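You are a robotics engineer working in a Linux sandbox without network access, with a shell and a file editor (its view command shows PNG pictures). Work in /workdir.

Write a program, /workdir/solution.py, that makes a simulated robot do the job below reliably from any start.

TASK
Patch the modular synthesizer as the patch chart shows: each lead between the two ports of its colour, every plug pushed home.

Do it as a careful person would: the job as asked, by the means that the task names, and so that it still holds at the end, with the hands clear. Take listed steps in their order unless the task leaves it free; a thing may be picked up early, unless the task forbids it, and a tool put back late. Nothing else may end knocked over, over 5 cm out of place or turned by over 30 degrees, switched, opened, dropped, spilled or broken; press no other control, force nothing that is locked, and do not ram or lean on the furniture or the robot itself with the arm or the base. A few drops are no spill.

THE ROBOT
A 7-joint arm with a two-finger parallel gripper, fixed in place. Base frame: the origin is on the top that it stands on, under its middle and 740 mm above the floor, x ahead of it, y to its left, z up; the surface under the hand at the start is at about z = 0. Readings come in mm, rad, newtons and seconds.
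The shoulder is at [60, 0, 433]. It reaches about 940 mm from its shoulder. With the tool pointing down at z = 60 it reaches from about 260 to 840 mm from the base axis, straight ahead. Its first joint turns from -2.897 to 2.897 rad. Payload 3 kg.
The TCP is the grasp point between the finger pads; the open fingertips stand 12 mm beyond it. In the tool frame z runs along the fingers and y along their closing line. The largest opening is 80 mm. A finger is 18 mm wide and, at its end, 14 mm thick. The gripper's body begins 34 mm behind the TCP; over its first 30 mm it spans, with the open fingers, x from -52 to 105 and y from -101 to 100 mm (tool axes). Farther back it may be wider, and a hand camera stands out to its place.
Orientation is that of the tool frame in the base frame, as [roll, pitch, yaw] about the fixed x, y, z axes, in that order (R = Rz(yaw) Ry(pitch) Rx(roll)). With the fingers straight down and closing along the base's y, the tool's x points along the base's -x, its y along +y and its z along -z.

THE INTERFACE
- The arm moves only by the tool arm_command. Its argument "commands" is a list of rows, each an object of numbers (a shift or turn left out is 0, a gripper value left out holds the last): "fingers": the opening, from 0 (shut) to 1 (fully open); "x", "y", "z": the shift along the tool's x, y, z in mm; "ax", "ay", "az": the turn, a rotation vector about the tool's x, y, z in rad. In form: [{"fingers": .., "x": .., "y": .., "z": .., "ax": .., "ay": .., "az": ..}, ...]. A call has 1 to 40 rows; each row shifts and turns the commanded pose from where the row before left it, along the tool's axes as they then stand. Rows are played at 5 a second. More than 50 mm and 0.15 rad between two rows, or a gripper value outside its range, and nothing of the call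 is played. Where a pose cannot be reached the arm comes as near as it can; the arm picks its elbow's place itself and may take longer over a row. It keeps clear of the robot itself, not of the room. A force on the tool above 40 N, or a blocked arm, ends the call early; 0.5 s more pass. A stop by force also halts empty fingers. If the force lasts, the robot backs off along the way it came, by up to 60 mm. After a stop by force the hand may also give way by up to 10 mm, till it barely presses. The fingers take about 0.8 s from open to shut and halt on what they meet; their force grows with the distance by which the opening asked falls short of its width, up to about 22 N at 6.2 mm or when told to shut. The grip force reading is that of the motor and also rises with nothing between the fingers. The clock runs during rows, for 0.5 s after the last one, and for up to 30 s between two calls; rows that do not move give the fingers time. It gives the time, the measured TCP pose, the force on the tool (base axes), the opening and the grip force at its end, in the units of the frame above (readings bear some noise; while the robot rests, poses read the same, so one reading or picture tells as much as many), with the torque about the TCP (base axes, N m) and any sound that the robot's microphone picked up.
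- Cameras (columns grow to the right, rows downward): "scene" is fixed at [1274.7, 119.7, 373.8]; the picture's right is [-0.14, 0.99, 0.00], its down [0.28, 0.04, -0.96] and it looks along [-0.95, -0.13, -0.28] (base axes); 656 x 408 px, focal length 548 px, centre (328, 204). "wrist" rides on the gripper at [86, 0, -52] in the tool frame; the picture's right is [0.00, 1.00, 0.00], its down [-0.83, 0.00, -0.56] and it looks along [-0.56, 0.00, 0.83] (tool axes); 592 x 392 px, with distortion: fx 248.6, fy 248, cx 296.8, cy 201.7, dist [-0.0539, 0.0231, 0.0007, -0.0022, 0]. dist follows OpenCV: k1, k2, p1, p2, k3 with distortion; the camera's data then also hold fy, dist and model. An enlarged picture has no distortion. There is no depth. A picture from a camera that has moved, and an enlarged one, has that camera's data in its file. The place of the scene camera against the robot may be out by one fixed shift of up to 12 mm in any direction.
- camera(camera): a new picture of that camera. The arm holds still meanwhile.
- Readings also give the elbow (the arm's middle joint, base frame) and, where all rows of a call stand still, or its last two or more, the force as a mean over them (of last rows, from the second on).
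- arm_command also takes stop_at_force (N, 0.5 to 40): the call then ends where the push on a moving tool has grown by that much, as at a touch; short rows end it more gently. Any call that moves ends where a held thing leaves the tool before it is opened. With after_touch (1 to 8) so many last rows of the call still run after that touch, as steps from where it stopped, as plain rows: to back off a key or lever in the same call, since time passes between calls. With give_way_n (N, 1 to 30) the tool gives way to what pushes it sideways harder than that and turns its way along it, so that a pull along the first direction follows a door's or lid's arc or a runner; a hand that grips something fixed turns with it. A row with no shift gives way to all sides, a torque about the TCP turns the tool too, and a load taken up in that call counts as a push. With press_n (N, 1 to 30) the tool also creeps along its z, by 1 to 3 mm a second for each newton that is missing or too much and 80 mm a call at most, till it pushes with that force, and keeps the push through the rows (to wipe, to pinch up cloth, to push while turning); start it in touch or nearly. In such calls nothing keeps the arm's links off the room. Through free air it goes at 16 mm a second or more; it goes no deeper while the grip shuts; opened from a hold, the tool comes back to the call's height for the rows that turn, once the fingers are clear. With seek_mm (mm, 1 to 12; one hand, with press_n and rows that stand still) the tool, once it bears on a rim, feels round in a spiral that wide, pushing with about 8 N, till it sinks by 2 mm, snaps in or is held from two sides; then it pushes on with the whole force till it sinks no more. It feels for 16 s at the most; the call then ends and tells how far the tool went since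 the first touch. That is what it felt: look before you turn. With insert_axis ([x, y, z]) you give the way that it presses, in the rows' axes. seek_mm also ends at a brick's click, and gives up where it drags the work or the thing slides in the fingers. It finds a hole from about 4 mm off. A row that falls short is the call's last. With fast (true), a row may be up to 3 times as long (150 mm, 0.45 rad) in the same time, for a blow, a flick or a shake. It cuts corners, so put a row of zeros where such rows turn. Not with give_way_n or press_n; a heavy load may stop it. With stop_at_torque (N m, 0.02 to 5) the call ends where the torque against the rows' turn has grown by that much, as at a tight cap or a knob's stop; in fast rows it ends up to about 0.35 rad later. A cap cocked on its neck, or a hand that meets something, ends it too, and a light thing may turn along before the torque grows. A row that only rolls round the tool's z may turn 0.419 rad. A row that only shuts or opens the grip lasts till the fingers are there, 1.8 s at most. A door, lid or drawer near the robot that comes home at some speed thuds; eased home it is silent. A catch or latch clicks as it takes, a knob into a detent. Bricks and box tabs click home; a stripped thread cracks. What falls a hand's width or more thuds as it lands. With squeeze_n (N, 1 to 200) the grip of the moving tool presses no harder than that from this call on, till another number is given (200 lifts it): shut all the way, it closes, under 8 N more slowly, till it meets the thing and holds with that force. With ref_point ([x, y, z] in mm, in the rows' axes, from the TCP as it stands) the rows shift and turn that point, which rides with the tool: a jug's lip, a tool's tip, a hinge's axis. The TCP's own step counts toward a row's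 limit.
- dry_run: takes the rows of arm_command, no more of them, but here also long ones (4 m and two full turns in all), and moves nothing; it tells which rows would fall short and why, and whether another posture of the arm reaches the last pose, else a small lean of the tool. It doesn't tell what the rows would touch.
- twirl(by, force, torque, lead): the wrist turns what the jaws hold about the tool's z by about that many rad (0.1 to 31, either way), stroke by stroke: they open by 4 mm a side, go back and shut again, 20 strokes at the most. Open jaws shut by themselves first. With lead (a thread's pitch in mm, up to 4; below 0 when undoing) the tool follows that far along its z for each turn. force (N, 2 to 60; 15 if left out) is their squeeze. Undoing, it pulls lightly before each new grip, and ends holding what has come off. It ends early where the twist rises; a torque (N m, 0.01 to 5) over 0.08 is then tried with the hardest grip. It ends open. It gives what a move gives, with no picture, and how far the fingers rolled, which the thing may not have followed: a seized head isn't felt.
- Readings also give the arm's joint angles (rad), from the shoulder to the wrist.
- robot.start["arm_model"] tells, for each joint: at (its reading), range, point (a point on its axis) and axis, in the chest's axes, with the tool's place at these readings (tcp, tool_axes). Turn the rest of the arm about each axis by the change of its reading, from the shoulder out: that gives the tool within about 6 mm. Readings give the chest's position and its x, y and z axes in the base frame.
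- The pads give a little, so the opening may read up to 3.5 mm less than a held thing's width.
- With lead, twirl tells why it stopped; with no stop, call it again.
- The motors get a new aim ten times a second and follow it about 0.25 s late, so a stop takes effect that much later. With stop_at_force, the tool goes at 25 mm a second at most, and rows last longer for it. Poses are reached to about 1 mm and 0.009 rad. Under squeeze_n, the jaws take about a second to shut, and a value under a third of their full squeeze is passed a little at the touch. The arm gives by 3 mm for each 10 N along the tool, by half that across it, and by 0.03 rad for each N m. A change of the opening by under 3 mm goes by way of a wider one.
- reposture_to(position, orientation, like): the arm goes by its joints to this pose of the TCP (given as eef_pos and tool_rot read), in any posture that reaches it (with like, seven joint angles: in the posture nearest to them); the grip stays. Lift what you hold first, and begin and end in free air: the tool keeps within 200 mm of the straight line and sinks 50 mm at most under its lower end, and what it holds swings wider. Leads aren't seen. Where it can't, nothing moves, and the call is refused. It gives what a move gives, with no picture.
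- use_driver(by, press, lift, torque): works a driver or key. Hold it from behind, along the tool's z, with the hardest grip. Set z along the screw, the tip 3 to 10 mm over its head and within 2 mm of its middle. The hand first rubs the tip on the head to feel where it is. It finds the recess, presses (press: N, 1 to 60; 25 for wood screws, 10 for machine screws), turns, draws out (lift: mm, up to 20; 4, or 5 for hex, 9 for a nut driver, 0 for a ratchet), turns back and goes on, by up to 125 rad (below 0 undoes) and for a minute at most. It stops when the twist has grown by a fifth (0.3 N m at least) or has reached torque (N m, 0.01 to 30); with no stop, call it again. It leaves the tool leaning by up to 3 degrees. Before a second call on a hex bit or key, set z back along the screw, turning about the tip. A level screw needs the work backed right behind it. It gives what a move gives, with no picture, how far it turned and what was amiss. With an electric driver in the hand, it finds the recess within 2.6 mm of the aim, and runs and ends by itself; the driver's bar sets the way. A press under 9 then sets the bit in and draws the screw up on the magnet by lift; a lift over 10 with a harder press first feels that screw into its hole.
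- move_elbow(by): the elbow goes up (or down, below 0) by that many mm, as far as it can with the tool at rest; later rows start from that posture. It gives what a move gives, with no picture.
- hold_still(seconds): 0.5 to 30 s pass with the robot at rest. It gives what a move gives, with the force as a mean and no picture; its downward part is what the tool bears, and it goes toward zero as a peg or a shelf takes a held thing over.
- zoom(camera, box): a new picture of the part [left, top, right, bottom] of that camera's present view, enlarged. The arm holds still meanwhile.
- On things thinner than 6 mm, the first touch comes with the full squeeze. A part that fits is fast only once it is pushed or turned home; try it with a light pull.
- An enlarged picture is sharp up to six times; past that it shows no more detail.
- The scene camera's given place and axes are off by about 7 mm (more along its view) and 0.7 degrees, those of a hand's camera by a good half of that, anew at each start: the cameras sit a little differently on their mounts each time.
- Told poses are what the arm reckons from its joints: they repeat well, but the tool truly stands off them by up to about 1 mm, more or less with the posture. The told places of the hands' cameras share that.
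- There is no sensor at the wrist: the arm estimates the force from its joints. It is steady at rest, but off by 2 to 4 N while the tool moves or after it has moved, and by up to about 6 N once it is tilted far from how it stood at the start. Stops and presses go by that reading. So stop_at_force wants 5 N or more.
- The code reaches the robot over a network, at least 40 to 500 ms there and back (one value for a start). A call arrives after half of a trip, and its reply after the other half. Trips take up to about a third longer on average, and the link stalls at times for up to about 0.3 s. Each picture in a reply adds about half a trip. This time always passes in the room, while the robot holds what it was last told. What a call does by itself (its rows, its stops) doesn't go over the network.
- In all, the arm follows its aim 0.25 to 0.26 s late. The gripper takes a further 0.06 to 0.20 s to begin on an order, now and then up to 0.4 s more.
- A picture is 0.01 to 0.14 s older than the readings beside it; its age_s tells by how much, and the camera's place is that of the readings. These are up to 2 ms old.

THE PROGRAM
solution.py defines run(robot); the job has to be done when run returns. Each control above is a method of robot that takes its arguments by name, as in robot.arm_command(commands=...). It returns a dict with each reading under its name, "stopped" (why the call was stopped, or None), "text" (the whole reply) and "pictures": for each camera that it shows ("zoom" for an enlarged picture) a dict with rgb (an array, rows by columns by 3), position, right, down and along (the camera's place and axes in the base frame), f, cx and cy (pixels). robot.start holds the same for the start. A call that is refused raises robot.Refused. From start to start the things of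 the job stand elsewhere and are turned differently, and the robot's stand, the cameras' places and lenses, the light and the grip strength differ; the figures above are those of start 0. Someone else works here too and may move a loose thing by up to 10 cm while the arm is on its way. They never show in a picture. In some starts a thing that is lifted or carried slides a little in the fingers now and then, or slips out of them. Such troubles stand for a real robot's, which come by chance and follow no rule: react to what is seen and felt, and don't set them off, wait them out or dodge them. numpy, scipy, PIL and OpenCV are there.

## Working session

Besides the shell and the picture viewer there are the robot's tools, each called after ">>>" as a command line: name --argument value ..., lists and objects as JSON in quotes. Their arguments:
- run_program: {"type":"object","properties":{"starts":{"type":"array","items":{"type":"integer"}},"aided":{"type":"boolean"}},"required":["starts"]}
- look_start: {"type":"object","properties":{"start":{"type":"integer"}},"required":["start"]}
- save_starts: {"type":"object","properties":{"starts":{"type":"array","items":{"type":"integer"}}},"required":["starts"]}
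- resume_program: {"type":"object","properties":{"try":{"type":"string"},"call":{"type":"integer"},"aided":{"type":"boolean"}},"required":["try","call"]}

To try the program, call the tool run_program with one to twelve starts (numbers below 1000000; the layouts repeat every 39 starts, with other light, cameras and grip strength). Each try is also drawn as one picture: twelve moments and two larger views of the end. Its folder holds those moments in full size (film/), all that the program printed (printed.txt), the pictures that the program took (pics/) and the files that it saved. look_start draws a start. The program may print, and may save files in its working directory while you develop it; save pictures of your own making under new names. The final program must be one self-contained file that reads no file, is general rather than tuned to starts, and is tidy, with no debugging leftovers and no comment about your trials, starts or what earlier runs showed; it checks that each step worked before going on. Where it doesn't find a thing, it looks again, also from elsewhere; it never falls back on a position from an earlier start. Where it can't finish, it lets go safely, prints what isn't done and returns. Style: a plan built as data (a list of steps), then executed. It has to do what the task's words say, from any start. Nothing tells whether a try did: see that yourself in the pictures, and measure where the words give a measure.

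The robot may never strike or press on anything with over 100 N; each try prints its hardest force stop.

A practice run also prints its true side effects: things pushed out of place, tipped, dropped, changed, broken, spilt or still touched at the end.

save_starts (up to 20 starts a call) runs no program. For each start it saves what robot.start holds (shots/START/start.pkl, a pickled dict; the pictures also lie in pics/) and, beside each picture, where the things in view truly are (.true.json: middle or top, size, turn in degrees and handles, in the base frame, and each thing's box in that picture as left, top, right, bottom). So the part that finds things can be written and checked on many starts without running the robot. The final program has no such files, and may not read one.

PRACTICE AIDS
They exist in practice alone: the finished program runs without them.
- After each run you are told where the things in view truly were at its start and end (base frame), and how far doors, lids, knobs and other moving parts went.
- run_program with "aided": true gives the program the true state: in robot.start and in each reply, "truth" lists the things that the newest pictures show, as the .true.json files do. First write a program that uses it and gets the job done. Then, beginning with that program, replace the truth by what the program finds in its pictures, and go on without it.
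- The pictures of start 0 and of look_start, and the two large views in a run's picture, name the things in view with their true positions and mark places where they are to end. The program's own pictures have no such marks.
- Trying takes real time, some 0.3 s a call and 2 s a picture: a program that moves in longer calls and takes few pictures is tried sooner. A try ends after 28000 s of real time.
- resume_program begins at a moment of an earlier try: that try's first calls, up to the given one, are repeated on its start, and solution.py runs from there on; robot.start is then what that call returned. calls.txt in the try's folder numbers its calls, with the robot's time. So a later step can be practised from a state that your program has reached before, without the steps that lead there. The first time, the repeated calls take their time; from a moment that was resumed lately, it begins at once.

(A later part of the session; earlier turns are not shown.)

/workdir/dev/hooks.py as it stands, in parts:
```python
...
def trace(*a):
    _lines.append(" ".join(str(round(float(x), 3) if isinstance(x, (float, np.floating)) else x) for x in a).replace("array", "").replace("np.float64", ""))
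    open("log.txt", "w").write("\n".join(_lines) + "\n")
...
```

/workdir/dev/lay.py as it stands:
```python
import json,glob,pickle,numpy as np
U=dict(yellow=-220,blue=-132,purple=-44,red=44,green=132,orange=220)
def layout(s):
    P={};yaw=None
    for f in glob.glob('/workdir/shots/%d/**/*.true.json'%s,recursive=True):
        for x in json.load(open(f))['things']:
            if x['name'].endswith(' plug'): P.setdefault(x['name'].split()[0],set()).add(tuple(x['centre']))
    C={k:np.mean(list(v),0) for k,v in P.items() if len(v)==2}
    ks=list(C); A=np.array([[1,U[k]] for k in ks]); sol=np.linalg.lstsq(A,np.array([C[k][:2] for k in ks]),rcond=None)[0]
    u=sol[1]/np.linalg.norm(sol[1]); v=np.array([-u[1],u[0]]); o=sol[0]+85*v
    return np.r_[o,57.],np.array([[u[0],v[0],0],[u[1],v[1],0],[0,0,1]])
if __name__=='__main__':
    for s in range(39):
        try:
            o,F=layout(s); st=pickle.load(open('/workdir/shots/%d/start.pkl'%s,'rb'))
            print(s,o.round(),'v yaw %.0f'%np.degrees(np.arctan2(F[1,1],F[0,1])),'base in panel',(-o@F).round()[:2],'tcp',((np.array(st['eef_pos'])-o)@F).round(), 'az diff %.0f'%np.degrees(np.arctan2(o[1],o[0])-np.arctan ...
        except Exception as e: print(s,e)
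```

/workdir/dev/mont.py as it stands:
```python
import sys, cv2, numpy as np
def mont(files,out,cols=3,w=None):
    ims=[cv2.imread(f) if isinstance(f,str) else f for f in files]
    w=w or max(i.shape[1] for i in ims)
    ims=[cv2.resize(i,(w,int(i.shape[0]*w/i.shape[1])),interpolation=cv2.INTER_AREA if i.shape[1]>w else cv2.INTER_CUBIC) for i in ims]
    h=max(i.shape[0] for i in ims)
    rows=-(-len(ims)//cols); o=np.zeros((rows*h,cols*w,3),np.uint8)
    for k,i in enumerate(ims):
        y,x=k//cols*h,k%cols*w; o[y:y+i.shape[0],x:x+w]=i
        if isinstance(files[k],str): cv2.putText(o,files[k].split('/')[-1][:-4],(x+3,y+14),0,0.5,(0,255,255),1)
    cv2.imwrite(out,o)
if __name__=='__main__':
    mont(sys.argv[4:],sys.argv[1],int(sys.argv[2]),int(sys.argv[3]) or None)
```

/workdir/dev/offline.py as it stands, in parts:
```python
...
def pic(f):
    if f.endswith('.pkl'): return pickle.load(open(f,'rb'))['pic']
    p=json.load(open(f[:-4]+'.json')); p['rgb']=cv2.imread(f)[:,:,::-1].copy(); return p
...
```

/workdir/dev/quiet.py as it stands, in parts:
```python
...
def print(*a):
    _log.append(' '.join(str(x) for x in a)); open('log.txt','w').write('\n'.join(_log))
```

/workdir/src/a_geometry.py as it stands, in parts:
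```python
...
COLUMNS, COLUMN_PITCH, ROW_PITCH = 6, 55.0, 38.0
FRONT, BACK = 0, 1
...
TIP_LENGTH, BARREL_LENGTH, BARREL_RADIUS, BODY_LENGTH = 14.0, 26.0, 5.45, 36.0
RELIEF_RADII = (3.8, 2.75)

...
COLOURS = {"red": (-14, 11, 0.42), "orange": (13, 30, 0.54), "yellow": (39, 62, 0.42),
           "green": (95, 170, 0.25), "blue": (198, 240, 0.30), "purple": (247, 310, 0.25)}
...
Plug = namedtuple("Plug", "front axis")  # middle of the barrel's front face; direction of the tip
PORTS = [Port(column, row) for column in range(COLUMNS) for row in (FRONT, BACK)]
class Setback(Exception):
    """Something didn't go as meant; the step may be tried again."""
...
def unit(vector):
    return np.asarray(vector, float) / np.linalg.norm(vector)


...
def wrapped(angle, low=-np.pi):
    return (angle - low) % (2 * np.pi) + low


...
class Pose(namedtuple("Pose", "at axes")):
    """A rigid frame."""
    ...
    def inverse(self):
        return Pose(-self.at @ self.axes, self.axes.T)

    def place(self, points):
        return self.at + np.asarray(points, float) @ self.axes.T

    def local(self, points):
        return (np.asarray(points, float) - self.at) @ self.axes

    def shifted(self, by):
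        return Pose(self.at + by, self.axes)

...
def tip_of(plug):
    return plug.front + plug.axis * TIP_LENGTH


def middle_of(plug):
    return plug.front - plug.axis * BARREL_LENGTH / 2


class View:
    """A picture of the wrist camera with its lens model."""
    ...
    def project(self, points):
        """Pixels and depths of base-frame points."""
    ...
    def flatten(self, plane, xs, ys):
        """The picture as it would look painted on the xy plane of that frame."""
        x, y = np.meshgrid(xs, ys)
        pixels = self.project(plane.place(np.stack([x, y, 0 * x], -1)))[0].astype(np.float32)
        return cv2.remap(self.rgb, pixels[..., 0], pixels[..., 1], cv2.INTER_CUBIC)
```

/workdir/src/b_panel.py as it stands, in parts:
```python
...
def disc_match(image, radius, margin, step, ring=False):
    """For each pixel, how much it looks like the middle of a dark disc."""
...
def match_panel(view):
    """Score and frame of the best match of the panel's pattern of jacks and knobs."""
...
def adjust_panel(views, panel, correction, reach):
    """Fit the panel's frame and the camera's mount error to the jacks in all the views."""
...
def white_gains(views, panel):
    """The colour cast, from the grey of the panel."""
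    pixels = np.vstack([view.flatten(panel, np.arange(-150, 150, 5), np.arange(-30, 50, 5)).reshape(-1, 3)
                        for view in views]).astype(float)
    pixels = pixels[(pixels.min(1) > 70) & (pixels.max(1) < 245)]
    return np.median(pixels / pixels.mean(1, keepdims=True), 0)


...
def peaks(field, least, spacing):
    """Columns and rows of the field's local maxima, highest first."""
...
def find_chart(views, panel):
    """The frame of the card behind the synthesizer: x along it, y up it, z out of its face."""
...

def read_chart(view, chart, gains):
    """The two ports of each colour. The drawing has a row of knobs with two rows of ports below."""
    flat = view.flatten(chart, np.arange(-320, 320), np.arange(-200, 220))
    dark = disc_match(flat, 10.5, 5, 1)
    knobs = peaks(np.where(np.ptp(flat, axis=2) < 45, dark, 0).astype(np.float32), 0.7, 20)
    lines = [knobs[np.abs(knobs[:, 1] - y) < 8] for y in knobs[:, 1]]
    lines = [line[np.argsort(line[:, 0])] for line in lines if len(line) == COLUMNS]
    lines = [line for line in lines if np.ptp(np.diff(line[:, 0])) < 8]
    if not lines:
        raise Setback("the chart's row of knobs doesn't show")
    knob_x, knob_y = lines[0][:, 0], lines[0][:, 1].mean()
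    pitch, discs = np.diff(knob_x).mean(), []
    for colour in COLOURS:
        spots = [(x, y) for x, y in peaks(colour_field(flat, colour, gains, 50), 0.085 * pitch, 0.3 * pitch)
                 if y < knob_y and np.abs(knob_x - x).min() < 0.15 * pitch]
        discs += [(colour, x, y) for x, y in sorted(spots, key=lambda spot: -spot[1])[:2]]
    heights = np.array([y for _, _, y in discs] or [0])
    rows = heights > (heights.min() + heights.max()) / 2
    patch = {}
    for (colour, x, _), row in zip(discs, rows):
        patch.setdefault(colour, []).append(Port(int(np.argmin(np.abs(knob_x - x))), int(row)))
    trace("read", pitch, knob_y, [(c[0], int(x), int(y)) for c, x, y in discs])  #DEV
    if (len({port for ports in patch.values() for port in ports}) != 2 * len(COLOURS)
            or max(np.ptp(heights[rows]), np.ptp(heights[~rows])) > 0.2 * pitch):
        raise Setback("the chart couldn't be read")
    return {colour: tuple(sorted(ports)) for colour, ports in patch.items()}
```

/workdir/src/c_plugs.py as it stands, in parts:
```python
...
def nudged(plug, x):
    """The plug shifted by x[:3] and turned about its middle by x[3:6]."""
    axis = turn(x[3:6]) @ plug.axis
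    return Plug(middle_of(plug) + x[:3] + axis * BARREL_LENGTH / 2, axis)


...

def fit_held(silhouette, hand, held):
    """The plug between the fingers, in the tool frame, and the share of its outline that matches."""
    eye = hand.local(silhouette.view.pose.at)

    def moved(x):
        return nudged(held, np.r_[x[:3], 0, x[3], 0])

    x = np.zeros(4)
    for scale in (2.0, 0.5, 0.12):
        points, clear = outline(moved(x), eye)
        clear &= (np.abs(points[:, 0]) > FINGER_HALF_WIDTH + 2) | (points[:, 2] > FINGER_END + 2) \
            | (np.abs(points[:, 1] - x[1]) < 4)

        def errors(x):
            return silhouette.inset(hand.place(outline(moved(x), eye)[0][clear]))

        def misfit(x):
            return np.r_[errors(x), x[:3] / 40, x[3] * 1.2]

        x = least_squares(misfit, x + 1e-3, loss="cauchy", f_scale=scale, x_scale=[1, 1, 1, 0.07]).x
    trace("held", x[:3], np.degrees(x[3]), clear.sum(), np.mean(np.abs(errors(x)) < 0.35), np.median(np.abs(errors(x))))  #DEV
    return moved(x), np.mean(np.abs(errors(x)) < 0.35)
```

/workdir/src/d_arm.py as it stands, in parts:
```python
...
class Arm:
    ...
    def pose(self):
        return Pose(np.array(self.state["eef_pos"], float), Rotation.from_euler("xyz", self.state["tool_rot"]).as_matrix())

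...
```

View /workdir/view/m.png

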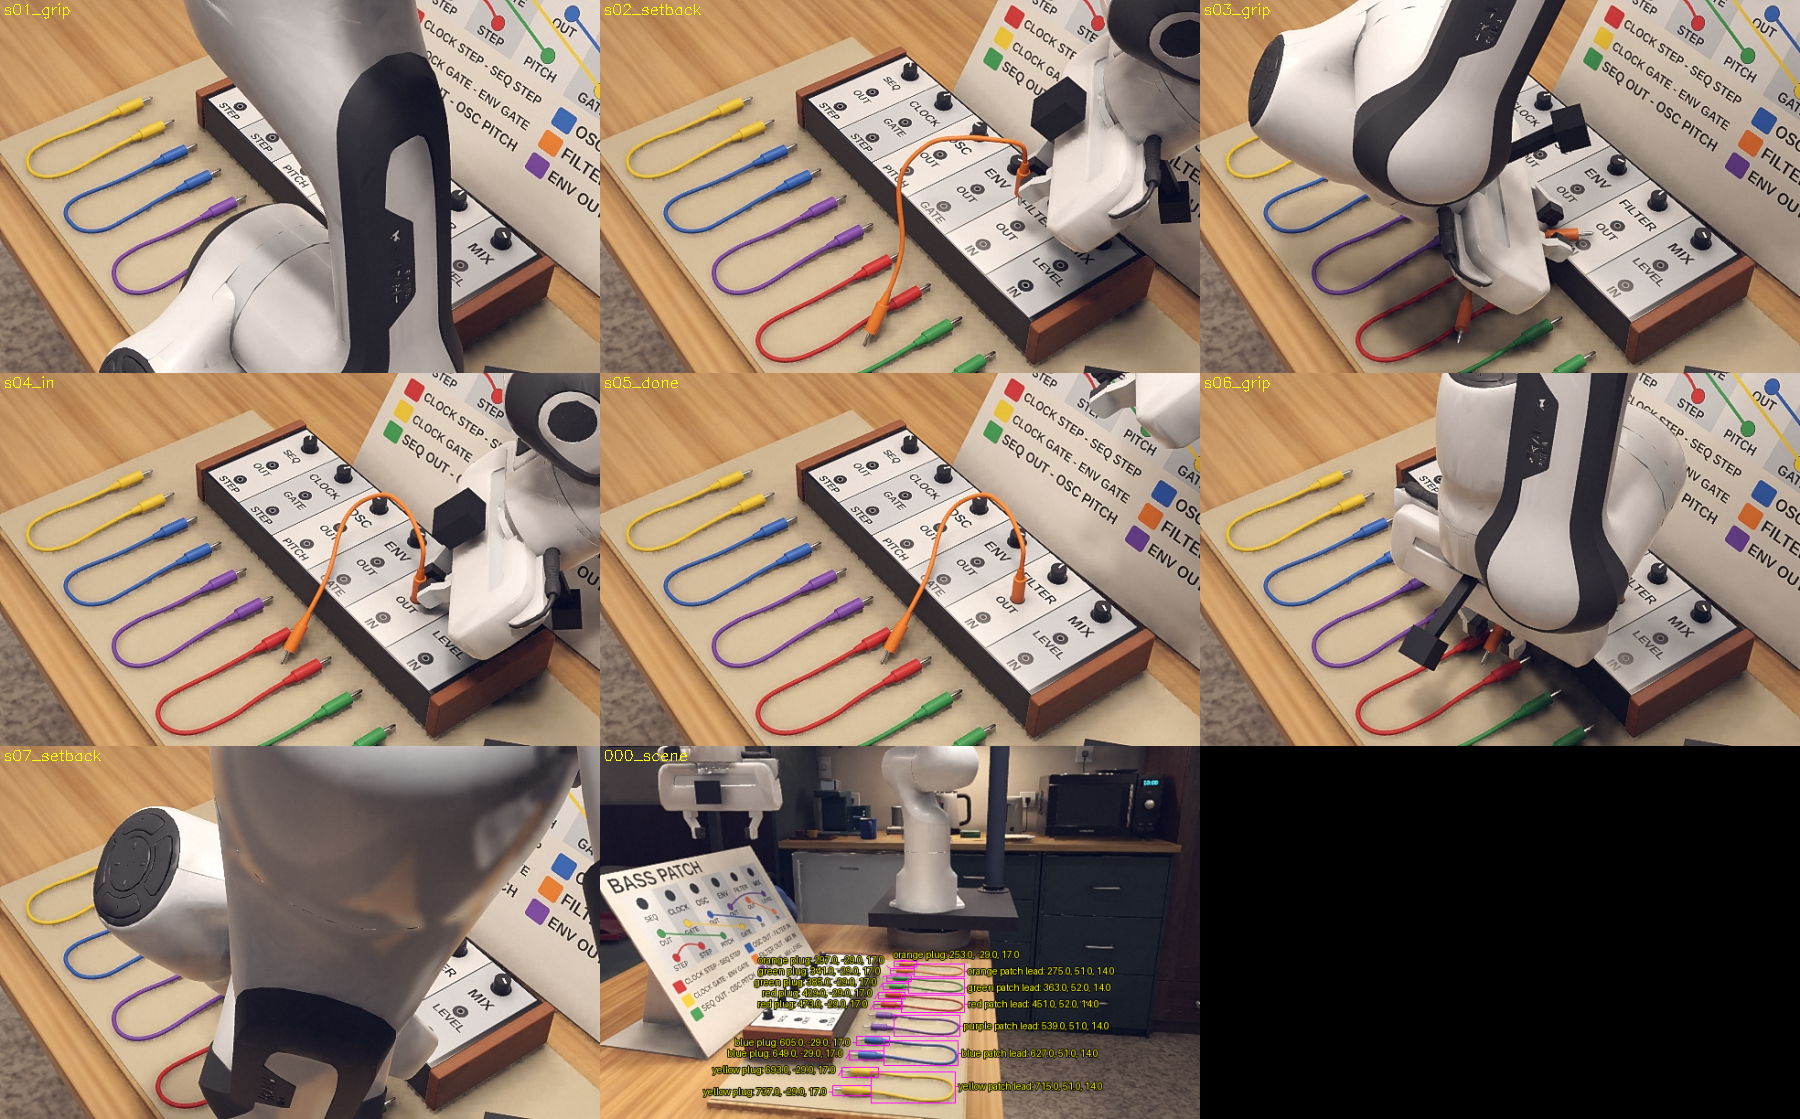

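```bash
cd /workdir; cat > dev/t7.py <<'E'
exec(open('dev/offline.py').read())
def survey_views(run):
    fs=sorted(glob.glob(run+'/pics/*_wrist.png'))[1:]
    fs=[f for f in fs][1:8]
    views=[View(pic(f)) for f in fs]
    sc,panel=match_panel(views[0]); corr=np.zeros(6)
    for reach in (14,4): panel,corr=adjust_panel(views,panel,corr,reach)
    return views,panel,white_gains(views[:2],panel),corr
if __name__=='__main__':
    ims=[]
    for s in (0,6,10,13):
        views,panel,gains,corr=survey_views('runs/014_start%d'%s)
        chart=find_chart(views[2:5],panel)
        flat=views[3].flatten(chart,np.arange(-320,320),np.arange(220,-200,-1))
        ims.append(np.clip(flat/gains,0,255).astype(np.uint8)[:,:,::-1])
        pickle.dump(dict(panel=tuple(panel),chart=tuple(chart),gains=gains,corr=corr),open('dev/sv%d.pkl'%s,'wb'))
    cv2.imwrite('view/m.png',np.vstack([np.hstack(ims[:2]),np.hstack(ims[2:])]))
    st=pickle.load(open('shots/0/start.pkl','rb')); print(st['arm_model'])
E
python3 dev/t7.py
```

```text
adjust [10, 12, 8, 4, 8, 12, 12] [-1.88 -1.2  -0.96] [-6.39 -1.77 -2.24] [ 494.32 -113.82   57.12   -3.14] 0.266
adjust [10, 12, 8, 4, 8, 12, 12] [-1.9  -1.2  -0.97] [-6.39 -1.71 -2.26] [ 494.32 -113.83   57.13    3.14] 0.236
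chart 852 714 [ 29.12 219.63 109.65] [-0.08 -0.86  0.5 ]
adjust [10, 12, 7, 7, 12, 12] [ 1.58 -0.02  4.94] [-3.92  6.11  1.68] [491.86  -4.94  56.16   3.12] 0.408
adjust [10, 12, 7, 7, 12, 12] [ 1.58 -0.01  4.97] [-3.91  6.09  1.66] [491.87  -4.97  56.13   3.12] 0.411
chart 937 829 [ 40.72 211.95 108.1 ] [ 0.02 -0.86  0.5 ]
adjust [11, 12, 9, 3, 7, 12, 12] [-1.79 -1.77 -8.5 ] [ 5.3  -3.21  5.01] [501.09 110.64  57.35   0.  ] 0.204
adjust [11, 12, 9, 3, 7, 12, 12] [-1.84 -1.78 -8.51] [ 5.31 -3.1   5.04] [501.08 110.57  57.35   0.  ] 0.256
chart 1081 915 [ 40.42 218.8   99.49] [-0.09 -0.86  0.5 ]
adjust [10, 12, 7, 4, 9, 12, 12] [ 1.79 -1.21  0.71] [ 5.84 -6.99  6.25] [360.58 350.16  57.13  -2.34] 0.254
adjust [10, 12, 7, 4, 9, 12, 12] [ 1.78 -1.16  0.73] [ 5.95 -6.92  6.28] [360.57 350.17  57.11  -2.34] 0.242
chart 817 696 [ 34.7  218.07 112.99] [ 0.03 -0.87  0.5 ]
{'at': [-0.64246, 0.04136, -0.00855, 2.3466, 0.00017, 0.75311, -0.65118], 'range': [[-2.86234, 2.86234], [-1.72788, 1.72788], [-2.86234, 2.86234], [0.10472, 3.03687], [-2.86234, 2.86234], [-0.57596, 3.12414], [-3.64774, 2.07694]], 'point': [[60.0, 0.0, 0.0], [60.0, 0.0, 0.0], [70.5, -7.8, 315.8], [136.1, -57.8, 312.3], [392.8, -253.6, 88.7], [392.8, -253.6, 88.7], [462.9, -306.9, -18.2]], 'axis': [[0.0, 0.0, 1.0], [0.5992, 0.8006, 0.0], [0.0332, -0.0248, 0.9991], [0.606, 0.7954, -0.0004], [0.5441, -0.4149, -0.7293], [0.6062, 0.7953, -0.0002], [0.0002, -0.0004, -1.0]], 'slides': [False, False, False, False, False, False, False], 'tcp': [462.9, -307.0, -118.2], 'tool_axes': [[-1.0, 0.0001, -0.0002], [0.0001, 1.0, -0.0004], [0.0002, -0.0004, -1.0]]}
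```

View /workdir/view/m.png

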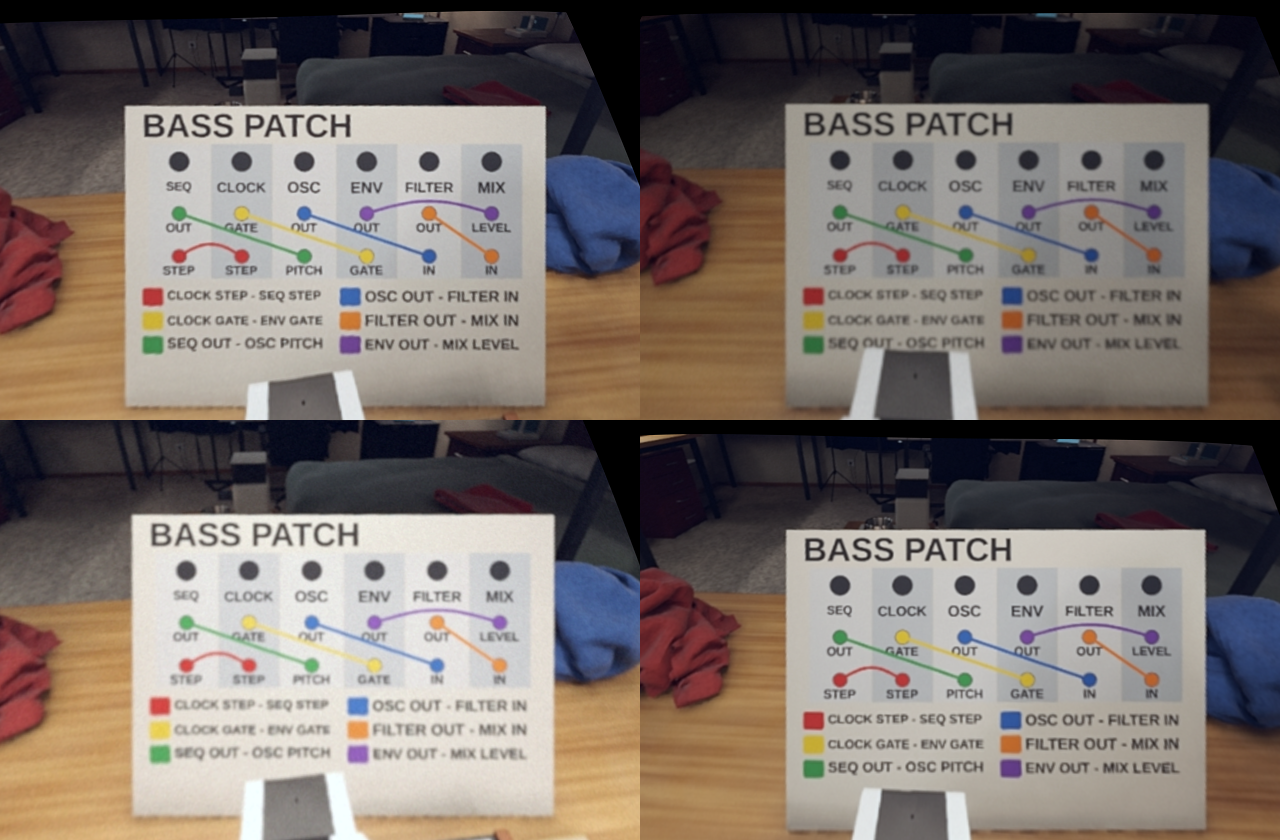

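```bash
cd /workdir; python3 - <<'E'
s=open('src/b_panel.py').read()
i=s.index('def read_chart')
s=s[:i]+'''def read_chart(view, chart, gains):
    """The two ports of each colour, and the card's frame moved to the middle of the drawing's row of knobs."""
    xs, ys = np.arange(-320, 320), np.arange(-200, 220)
    flat = view.flatten(chart, xs, ys)
    dark = disc_match(flat, 10.5, 5, 1)
    knobs = peaks(np.where(np.ptp(flat, axis=2) < 45, dark, 0).astype(np.float32), 0.7, 20)
    lines = [knobs[np.abs(knobs[:, 1] - y) < 8] for y in knobs[:, 1]]
    lines = [line[np.argsort(line[:, 0])] for line in lines if len(line) == COLUMNS]
    lines = [line for line in lines if np.ptp(np.diff(line[:, 0])) < 8]
    if not lines:
        raise Setback("the chart's row of knobs doesn't show")
    knob_x, knob_y = lines[0][:, 0], int(lines[0][:, 1].mean())
    hue, saturation, _ = cv2.split(cv2.cvtColor((cv2.blur(flat, (5, 5)) / gains / 255).astype(np.float32), cv2.COLOR_RGB2HSV))
    # The two rows of ports are the first heights below the knobs at which every column is coloured.
    coloured = cv2.erode(saturation, np.ones((7, 7)))[:knob_y, knob_x].min(1)
    rows = sorted(y for _, y in peaks(coloured[:, None], max(0.17, 0.6 * coloured.max()), 20))[-2:]
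    middles = np.array([(low + high) / 2 for low, high, _ in COLOURS.values()])
    patch = {colour: () for colour in COLOURS}
    for port in PORTS if len(rows) == 2 else []:
        misses = np.abs(wrapped(np.radians(hue[rows[port.row], knob_x[port.column]] - middles)))
        patch[list(COLOURS)[np.argmin(misses)]] += (port,)
    trace("read", knob_y - np.array(rows), coloured[rows], hue[rows][:, knob_x].round())  #DEV
    if any(len(ports) != 2 for ports in patch.values()):
        raise Setback("the chart couldn't be read")
    return patch, chart.shifted(chart.axes @ [xs[0] + knob_x.mean(), ys[knob_y], 0])


'''
open('src/b_panel.py','w').write(s)
E
cat > dev/t8.py <<'E'
exec(open('dev/t7.py').read().split("if __name__")[0])
for s in (0,6,10,13):
    views,panel,gains,corr=survey_views('runs/014_start%d'%s)
    chart=find_chart(views[2:5],panel)
    for v in views[2:5]:
        try:
            p,c=read_chart(v,chart,gains); print({k:[tuple(x) for x in v] for k,v in p.items()},panel.local(c.at))
        except Setback as e: print(e)
E
python3 dev/t8.py | grep -v adjust
```

```text
chart 852 714 [ 29.12 219.63 109.65] [-0.08 -0.86  0.5 ]
read [95 52] [0.39 0.39] [[  0.   0. 131.  50. 217.  27.]
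 [131.  50. 217. 273.  28. 272.]]
{'red': [(0, 0), (1, 0)], 'orange': [(4, 1), (5, 0)], 'yellow': [(1, 1), (3, 0)], 'green': [(0, 1), (2, 0)], 'blue': [(2, 1), (4, 0)], 'purple': [(3, 1), (5, 1)]} [ 46.74 247.51 160.77]
read [95 52] [0.41 0.4 ] [[360. 360. 131.  50. 219.  25.]
 [131.  50. 217. 273.  27. 271.]]
{'red': [(0, 0), (1, 0)], 'orange': [(4, 1), (5, 0)], 'yellow': [(1, 1), (3, 0)], 'green': [(0, 1), (2, 0)], 'blue': [(2, 1), (4, 0)], 'purple': [(3, 1), (5, 1)]} [ 46.9  247.49 160.77]
read [95 52] [0.41 0.41] [[360. 360. 131.  50. 217.  27.]
 [132.  50. 217. 272.  28. 272.]]
{'red': [(0, 0), (1, 0)], 'orange': [(4, 1), (5, 0)], 'yellow': [(1, 1), (3, 0)], 'green': [(0, 1), (2, 0)], 'blue': [(2, 1), (4, 0)], 'purple': [(3, 1), (5, 1)]} [ 46.9  247.49 160.77]
chart 937 829 [ 40.72 211.95 108.1 ] [ 0.02 -0.86  0.5 ]
read [95 52] [0.38 0.39] [[359. 359. 133.  48. 220.  21.]
 [131.  48. 219. 271.  23. 267.]]
{'red': [(0, 0), (1, 0)], 'orange': [(4, 1), (5, 0)], 'yellow': [(1, 1), (3, 0)], 'green': [(0, 1), (2, 0)], 'blue': [(2, 1), (4, 0)], 'purple': [(3, 1), (5, 1)]} [ 76.99 242.97 159.97]
read [95 52] [0.41 0.41] [[359. 359. 132.  47. 221.  21.]
 [133.  49. 219. 270.  22. 268.]]
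{'red': [(0, 0), (1, 0)], 'orange': [(4, 1), (5, 0)], 'yellow': [(1, 1), (3, 0)], 'green': [(0, 1), (2, 0)], 'blue': [(2, 1), (4, 0)], 'purple': [(3, 1), (5, 1)]} [ 76.66 242.96 159.97]
read [95 52] [0.38 0.37] [[358. 359. 132.  48. 220.  23.]
 [132.  48. 220. 270.  24. 268.]]
{'red': [(0, 0), (1, 0)], 'orange': [(4, 1), (5, 0)], 'yellow': [(1, 1), (3, 0)], 'green': [(0, 1), (2, 0)], 'blue': [(2, 1), (4, 0)], 'purple': [(3, 1), (5, 1)]} [ 76.99 242.97 159.97]
chart 1081 915 [ 40.42 218.8   99.49] [-0.09 -0.86  0.5 ]
read [95 52] [0.32 0.33] [[  2.   1. 128.  52. 217.  29.]
 [128.  52. 217. 273.  29. 273.]]
{'red': [(0, 0), (1, 0)], 'orange': [(4, 1), (5, 0)], 'yellow': [(1, 1), (3, 0)], 'green': [(0, 1), (2, 0)], 'blue': [(2, 1), (4, 0)], 'purple': [(3, 1), (5, 1)]} [ 66.72 251.42 160.03]
read [95 52] [0.34 0.34] [[  2.   1. 128.  51. 216.  29.]
 [128.  51. 216. 273.  29. 272.]]
{'red': [(0, 0), (1, 0)], 'orange': [(4, 1), (5, 0)], 'yellow': [(1, 1), (3, 0)], 'green': [(0, 1), (2, 0)], 'blue': [(2, 1), (4, 0)], 'purple': [(3, 1), (5, 1)]} [ 66.55 251.44 160.03]
read [95 52] [0.33 0.37] [[  2.   2. 128.  51. 216.  28.]
 [128.  52. 216. 274.  29. 273.]]
{'red': [(0, 0), (1, 0)], 'orange': [(4, 1), (5, 0)], 'yellow': [(1, 1), (3, 0)], 'green': [(0, 1), (2, 0)], 'blue': [(2, 1), (4, 0)], 'purple': [(3, 1), (5, 1)]} [ 66.55 251.44 160.03]
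chart 817 696 [ 34.7  218.07 112.99] [ 0.03 -0.87  0.5 ]
read [94 52] [0.41 0.41] [[359. 359. 132.  50. 219.  23.]
 [132.  50. 218. 273.  26. 270.]]
{'red': [(0, 0), (1, 0)], 'orange': [(4, 1), (5, 0)], 'yellow': [(1, 1), (3, 0)], 'green': [(0, 1), (2, 0)], 'blue': [(2, 1), (4, 0)], 'purple': [(3, 1), (5, 1)]} [ 69.17 246.68 160.73]
read [94 52] [0.39 0.43] [[360. 360. 131.  49. 220.  23.]
 [132.  50. 218. 273.  25. 270.]]
{'red': [(0, 0), (1, 0)], 'orange': [(4, 1), (5, 0)], 'yellow': [(1, 1), (3, 0)], 'green': [(0, 1), (2, 0)], 'blue': [(2, 1), (4, 0)], 'purple': [(3, 1), (5, 1)]} [ 69.17 246.68 160.73]
read [94 52] [0.38 0.4 ] [[360. 360. 132.  49. 218.  26.]
 [133.  50. 218. 272.  27. 271.]]
{'red': [(0, 0), (1, 0)], 'orange': [(4, 1), (5, 0)], 'yellow': [(1, 1), (3, 0)], 'green': [(0, 1), (2, 0)], 'blue': [(2, 1), (4, 0)], 'purple': [(3, 1), (5, 1)]} [ 69.17 246.68 160.73]
```

```bash
cd /workdir; python3 dev/mont.py view/m.png 3 600 runs/014_start13/pics/040_zoom.png runs/014_start13/pics/063_zoom.png runs/014_start6/pics/088_zoom.png; cat runs/014_start13/pics/040_zoom.json
```

```text
{"position": [318.1, 168.3, 101.8], "right": [-0.9999, -0.0093, -0.0081], "down": [-0.0102, 0.2687, 0.9632], "along": [-0.0068, 0.9631, -0.2688], "f": 786.8, "cx": 301.9, "cy": -67.9, "age_s": 0.043}
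```

View /workdir/view/m.png

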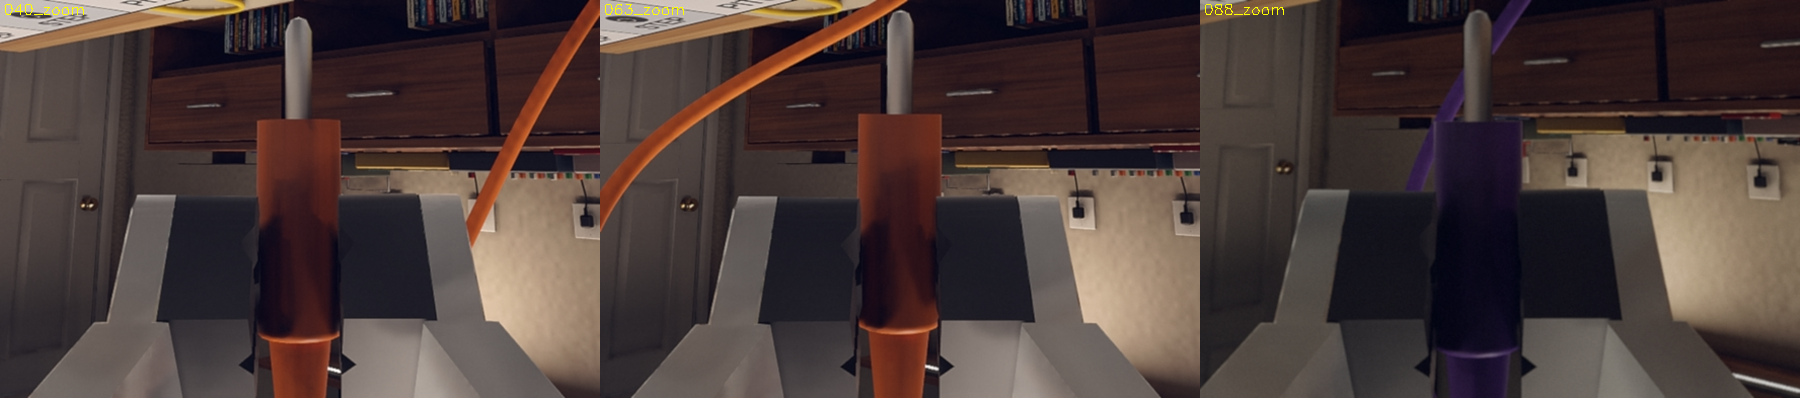

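```bash
cd /workdir; python3 - <<'E'
s=open('src/c_plugs.py').read()
i=s.index('def fit_held')
s=s[:i]+'''def plug_edges(facing):
    """Edge points (along the axis from the front, to the eye's side, across), their outward directions and weights."""
    hidden = BARREL_RADIUS * abs(facing) / np.sqrt(1 - facing ** 2)
    sides = [(along, BARREL_RADIUS, 0.6) for along in np.linspace(-1.5, 2 - BARREL_LENGTH, 8)]
    sides += [(along, TIP_RADIUS, 0.6) for along in (2, 5, 8, 11) if facing > 0 or along > hidden + 1]
    sides += [(-BARREL_LENGTH - back, np.interp(back, [0, BODY_LENGTH - BARREL_LENGTH], RELIEF_RADII), 0.6)
              for back in (2, 5, 8) if facing < 0 or back > hidden + 1]
    edges = [([along, 0, side * radius], [0, 0, side], weight) for along, radius, weight in sides for side in (-1, 1)]
    for along, a in itertools.product((0, -BARREL_LENGTH), np.linspace(-1.05, 1.05, 7)):
        rim = np.array([0, np.cos(a), np.sin(a)])
        edges.append((rim * BARREL_RADIUS + [along, 0, 0], [np.sqrt(1 - facing ** 2), *(-facing * rim[1:])], 1))
    if facing > 0 or TIP_LENGTH > hidden + 3:
        edges.append(([TIP_LENGTH, 0, 0], [1, 0, 0], 2))
    return [np.array(column, float) for column in zip(*edges)]


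def fit_held(view, hand, held):
    """The plug between the fingers, in the tool frame, from the picture's edges."""
    sight = unit(hand.local(view.pose.at) - middle_of(held))
    near = unit((sight - held.axis * (sight @ held.axis)) * [1, 0, 1])
    axes = np.column_stack([held.axis, near, [0, 1, 0]])
    points, normals, weights = plug_edges(sight @ held.axis)
    pivot = np.array([-GRIP_SPOT, 0, 0])
    logs = np.log(view.rgb.astype(np.float32) + 12)

    def moved(points, x):
        """For each row of x: slid by its first three numbers, and turned between the pads by the last."""
        (along, aside, across), cos, sin = (points - pivot).T, np.cos(x[:, 3:]), np.sin(x[:, 3:])
        turned = np.stack([along * cos - aside * sin, along * sin + aside * cos, across + 0 * cos], -1)
        return held.front + (turned + pivot + x[:, None, :3]) @ axes.T

    def scores(x, image, width):
        pixels = [view.project(hand.place(moved(points + normals * side * width, x)))[0].astype(np.float32) for side in (-1, 1)]
        inner, outer = (cv2.remap(image, p[..., 0], p[..., 1], cv2.INTER_LINEAR, borderMode=cv2.BORDER_REPLICATE) for p in pixels)
        contrast = np.linalg.norm(inner - outer, axis=-1)
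        return (contrast / (contrast + 0.35)) @ weights / weights.sum() - 0.02 * np.hypot(np.linalg.norm(x / [5, 3, 1.2, 0.2], axis=1), 0.3)

    best = np.zeros(4)
    for spans, counts, blur, width in (((9, 6, 1.2, 0.4), (23, 15, 5, 15), 2.0, 0.55), ((1.2, 1.2, 0.4, 0.08), (9, 9, 5, 9), 1.2, 0.3),
                                       ((0.4, 0.5, 0.12, 0.03), (9, 9, 5, 9), 1.0, 0.2)):
        grid = best + np.array(list(itertools.product(*(np.linspace(-s, s, n) for s, n in zip(spans, counts)))))
        score = scores(grid, cv2.GaussianBlur(logs, (0, 0), blur), width)
        best = grid[np.argmax(score)]
    trace("held", best[:3], np.degrees(best[3]), score.max())  #DEV
    global _edges; _edges = view.project(hand.place(moved(points, best[None])))[0][0]  #DEV
    front, ahead = moved(np.array([[0.0, 0, 0], [1, 0, 0]]), best[None] * [1, 1, 0, 1])[0]
    return Plug(front, ahead - front)


'''
open('src/c_plugs.py','w').write(s)
s=open('src/a_geometry.py').read()
s=s.replace("RELIEF_RADII = (3.8, 2.75)","TIP_RADIUS, RELIEF_RADII = 1.75, (3.8, 2.75)\nGRIP_SPOT = 17.0  # how far behind the barrel's front the pads hold it")
open('src/a_geometry.py','w').write(s)
E
cat > dev/t9.py <<'E'
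exec(open('dev/offline.py').read())
st=pickle.load(open('shots/0/start.pkl','rb'))
ims=[]
for s,n,held in ((13,40,Plug(np.array([5.76,0,23.05]),unit([.643,0,.766]))),(13,63,Plug(np.array([5.27,0,23.72]),unit([.643,0,.766]))),(6,88,Plug(np.array([5.86,0,22.96]),unit([.682,0,.731])))):
    st=pickle.load(open('shots/%d/start.pkl'%s,'rb'))
    mount=Pose(np.array(st['eef_pos']),Rotation.from_euler('xyz',st['tool_rot']).as_matrix()).inverse()@View(st['pictures']['wrist']).told
    v=View(pic('runs/014_start%d/pics/%03d_zoom.png'%(s,n)),pickle.load(open('dev/sv%d.pkl'%s,'rb'))['corr']); hand=v.told@mount.inverse()
    for d,r in ((0,0),(5,0),(-4,.15),(2,-.2)):
        h=nudged(held,np.r_[held.axis*d,0,r,0]); t=time.time()
        f=fit_held(v,hand,h); print('   ',tip_of(f)-tip_of(held),np.degrees(np.arctan2(f.axis[0],f.axis[2])).round(1),round(time.time()-t,2))
        if d==0:
            im=v.rgb[:,:,::-1].copy()
            for u in _edges: cv2.circle(im,tuple(int(round(t)) for t in u),1,(0,255,0),-1)
            ims.append(im)
cv2.imwrite('view/m.png',np.hstack(ims))
E
python3 dev/t9.py
```

```text
held [1.74 0.01 0.48] 1.289 0.605
    [1.66 0.   0.87] 41.3 0.43
held [-3.07 -1.85  0.46] 2.149 0.619
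    [0.7 0.  1.9] 42.2 0.33
held [ 5.63 -2.27  0.46] -5.832 0.614
    [0.84 0.   1.79] 42.8 0.3
held [ 0.42 -2.7   0.46] 13.812 0.605
    [0.73 0.   1.9 ] 42.4 0.34
held [ 2.87 -2.01  0.6 ] 4.113 0.569
    [1.96 0.   2.  ] 44.1 0.34
held [-2.14 -1.91  0.6 ] 4.666 0.569
    [2.24 0.   1.72] 44.7 0.36
held [ 6.55 -2.7   0.6 ] -3.274 0.563
    [2.24 0.   1.76] 45.3 0.38
held [ 1.34 -2.53  0.6 ] 15.654 0.557
    [2.05 0.   1.94] 44.2 0.35
held [ 0.52 -0.6  -0.8 ] 2.558 0.561
    [ 0.91  0.   -0.18] 45.6 0.32
held [-4.49 -0.6  -0.8 ] 2.844 0.553
    [ 1.01  0.   -0.3 ] 45.9 0.35
held [ 4.41 -0.82 -0.8 ] -5.566 0.558
    [ 0.98  0.   -0.25] 46.0 0.34
held [-1.22 -1.77 -0.8 ] 14.242 0.54
    [ 0.93  0.   -0.19] 45.8 0.34
```

View /workdir/view/m.png

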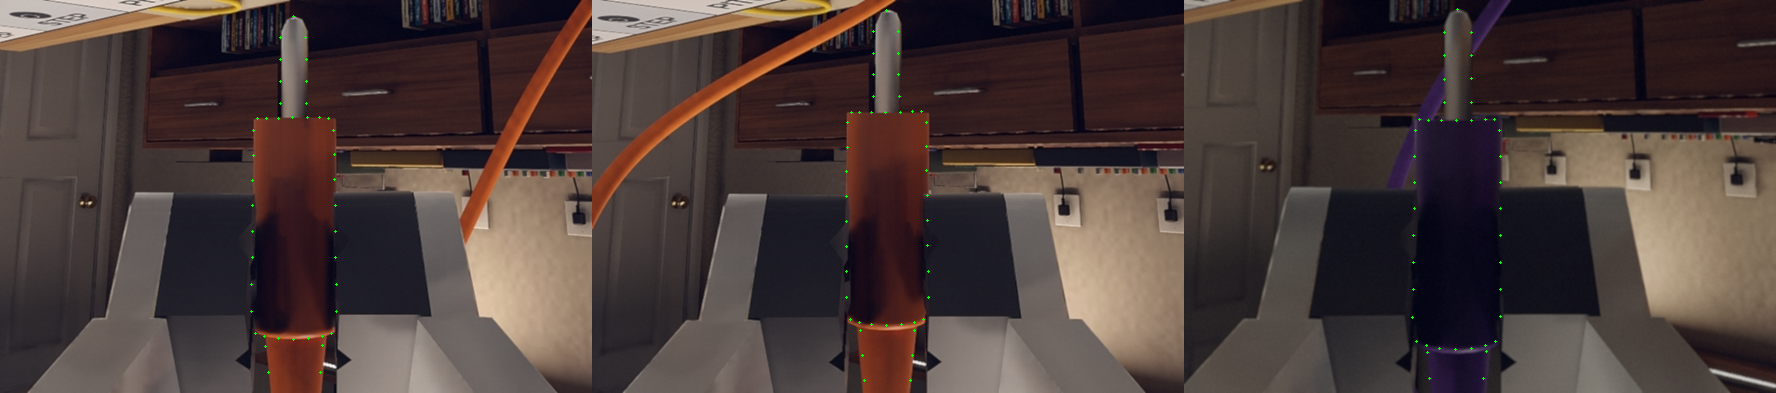

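```bash
cd /workdir; python3 - <<'E'
import pickle,numpy as np
for s in range(0,39,3):
    st=pickle.load(open('shots/%d/start.pkl'%s,'rb')); print(s,st['chest position'],st['arm_model']['point'][0],np.round(st['chest axes'],3).tolist()[0], st['arm_model']['range'][6])
print(st.keys())
import json,glob
print([ (t['name'],t.get('centre')) for t in json.load(open(glob.glob('shots/13/**/*scene*.true.json',recursive=True)[0]))['things']])
E
```

```text
0 [-0.0, 0.0, 432.9] [60.0, 0.0, 0.0] [1.0, -0.0, 0.0] [-3.64774, 2.07694]
3 [-0.0, 0.2, 433.0] [60.0, 0.0, 0.0] [1.0, 0.0, 0.0] [-3.64774, 2.07694]
6 [0.1, -0.1, 432.9] [60.0, 0.0, 0.0] [1.0, -0.0, 0.0] [-3.64774, 2.07694]
9 [-0.1, 0.0, 432.9] [60.0, 0.0, 0.0] [1.0, 0.0, 0.0] [-3.64774, 2.07694]
12 [-0.1, 0.0, 433.1] [60.0, 0.0, 0.0] [1.0, -0.0, 0.0] [-3.64774, 2.07694]
15 [-0.1, -0.0, 433.1] [60.0, 0.0, 0.0] [1.0, -0.0, 0.0] [-3.64774, 2.07694]
18 [0.0, -0.0, 432.9] [60.0, 0.0, 0.0] [1.0, -0.0, 0.0] [-3.64774, 2.07694]
21 [0.2, -0.0, 433.2] [60.0, 0.0, 0.0] [1.0, 0.0, 0.0] [-3.64774, 2.07694]
24 [0.0, -0.1, 433.1] [60.0, 0.0, 0.0] [1.0, -0.0, 0.0] [-3.64774, 2.07694]
27 [0.2, -0.1, 432.8] [60.0, 0.0, 0.0] [1.0, 0.0, 0.0] [-3.64774, 2.07694]
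30 [0.2, 0.1, 433.1] [60.0, 0.0, 0.0] [1.0, -0.0, 0.0] [-3.64774, 2.07694]
33 [-0.1, 0.0, 433.1] [60.0, 0.0, 0.0] [1.0, -0.0, 0.0] [-3.64774, 2.07694]
36 [0.2, 0.2, 433.0] [60.0, 0.0, 0.0] [1.0, -0.0, 0.0] [-3.64774, 2.07694]
dict_keys(['stopped', 'text', 'clock', 'eef_pos', 'tool_rot', 'ft_force', 'wrist_torque', 'gripper_width', 'gripper_force', 'joint angles', 'elbow', 'chest position', 'chest axes', 'pictures', 'arm_model'])
[('red patch lead', [211.0, 433.0, 14.0]), ('red plug', [285.0, 393.0, 17.0]), ('red plug', [254.0, 361.0, 17.0]), ('yellow patch lead', [395.0, 623.0, 14.0]), ('yellow plug', [468.0, 583.0, 17.0]), ('yellow plug', [437.0, 551.0, 17.0]), ('green patch lead', [150.0, 370.0, 14.0]), ('green plug', [223.0, 329.0, 17.0]), ('green plug', [193.0, 298.0, 17.0]), ('blue patch lead', [334.0, 560.0, 14.0]), ('blue plug', [407.0, 519.0, 17.0]), ('blue plug', [376.0, 488.0, 17.0]), ('orange patch lead', [89.0, 306.0, 14.0]), ('orange plug', [162.0, 266.0, 17.0]), ('orange plug', [132.0, 234.0, 17.0]), ('purple patch lead', [272.0, 496.0, 14.0])]
```

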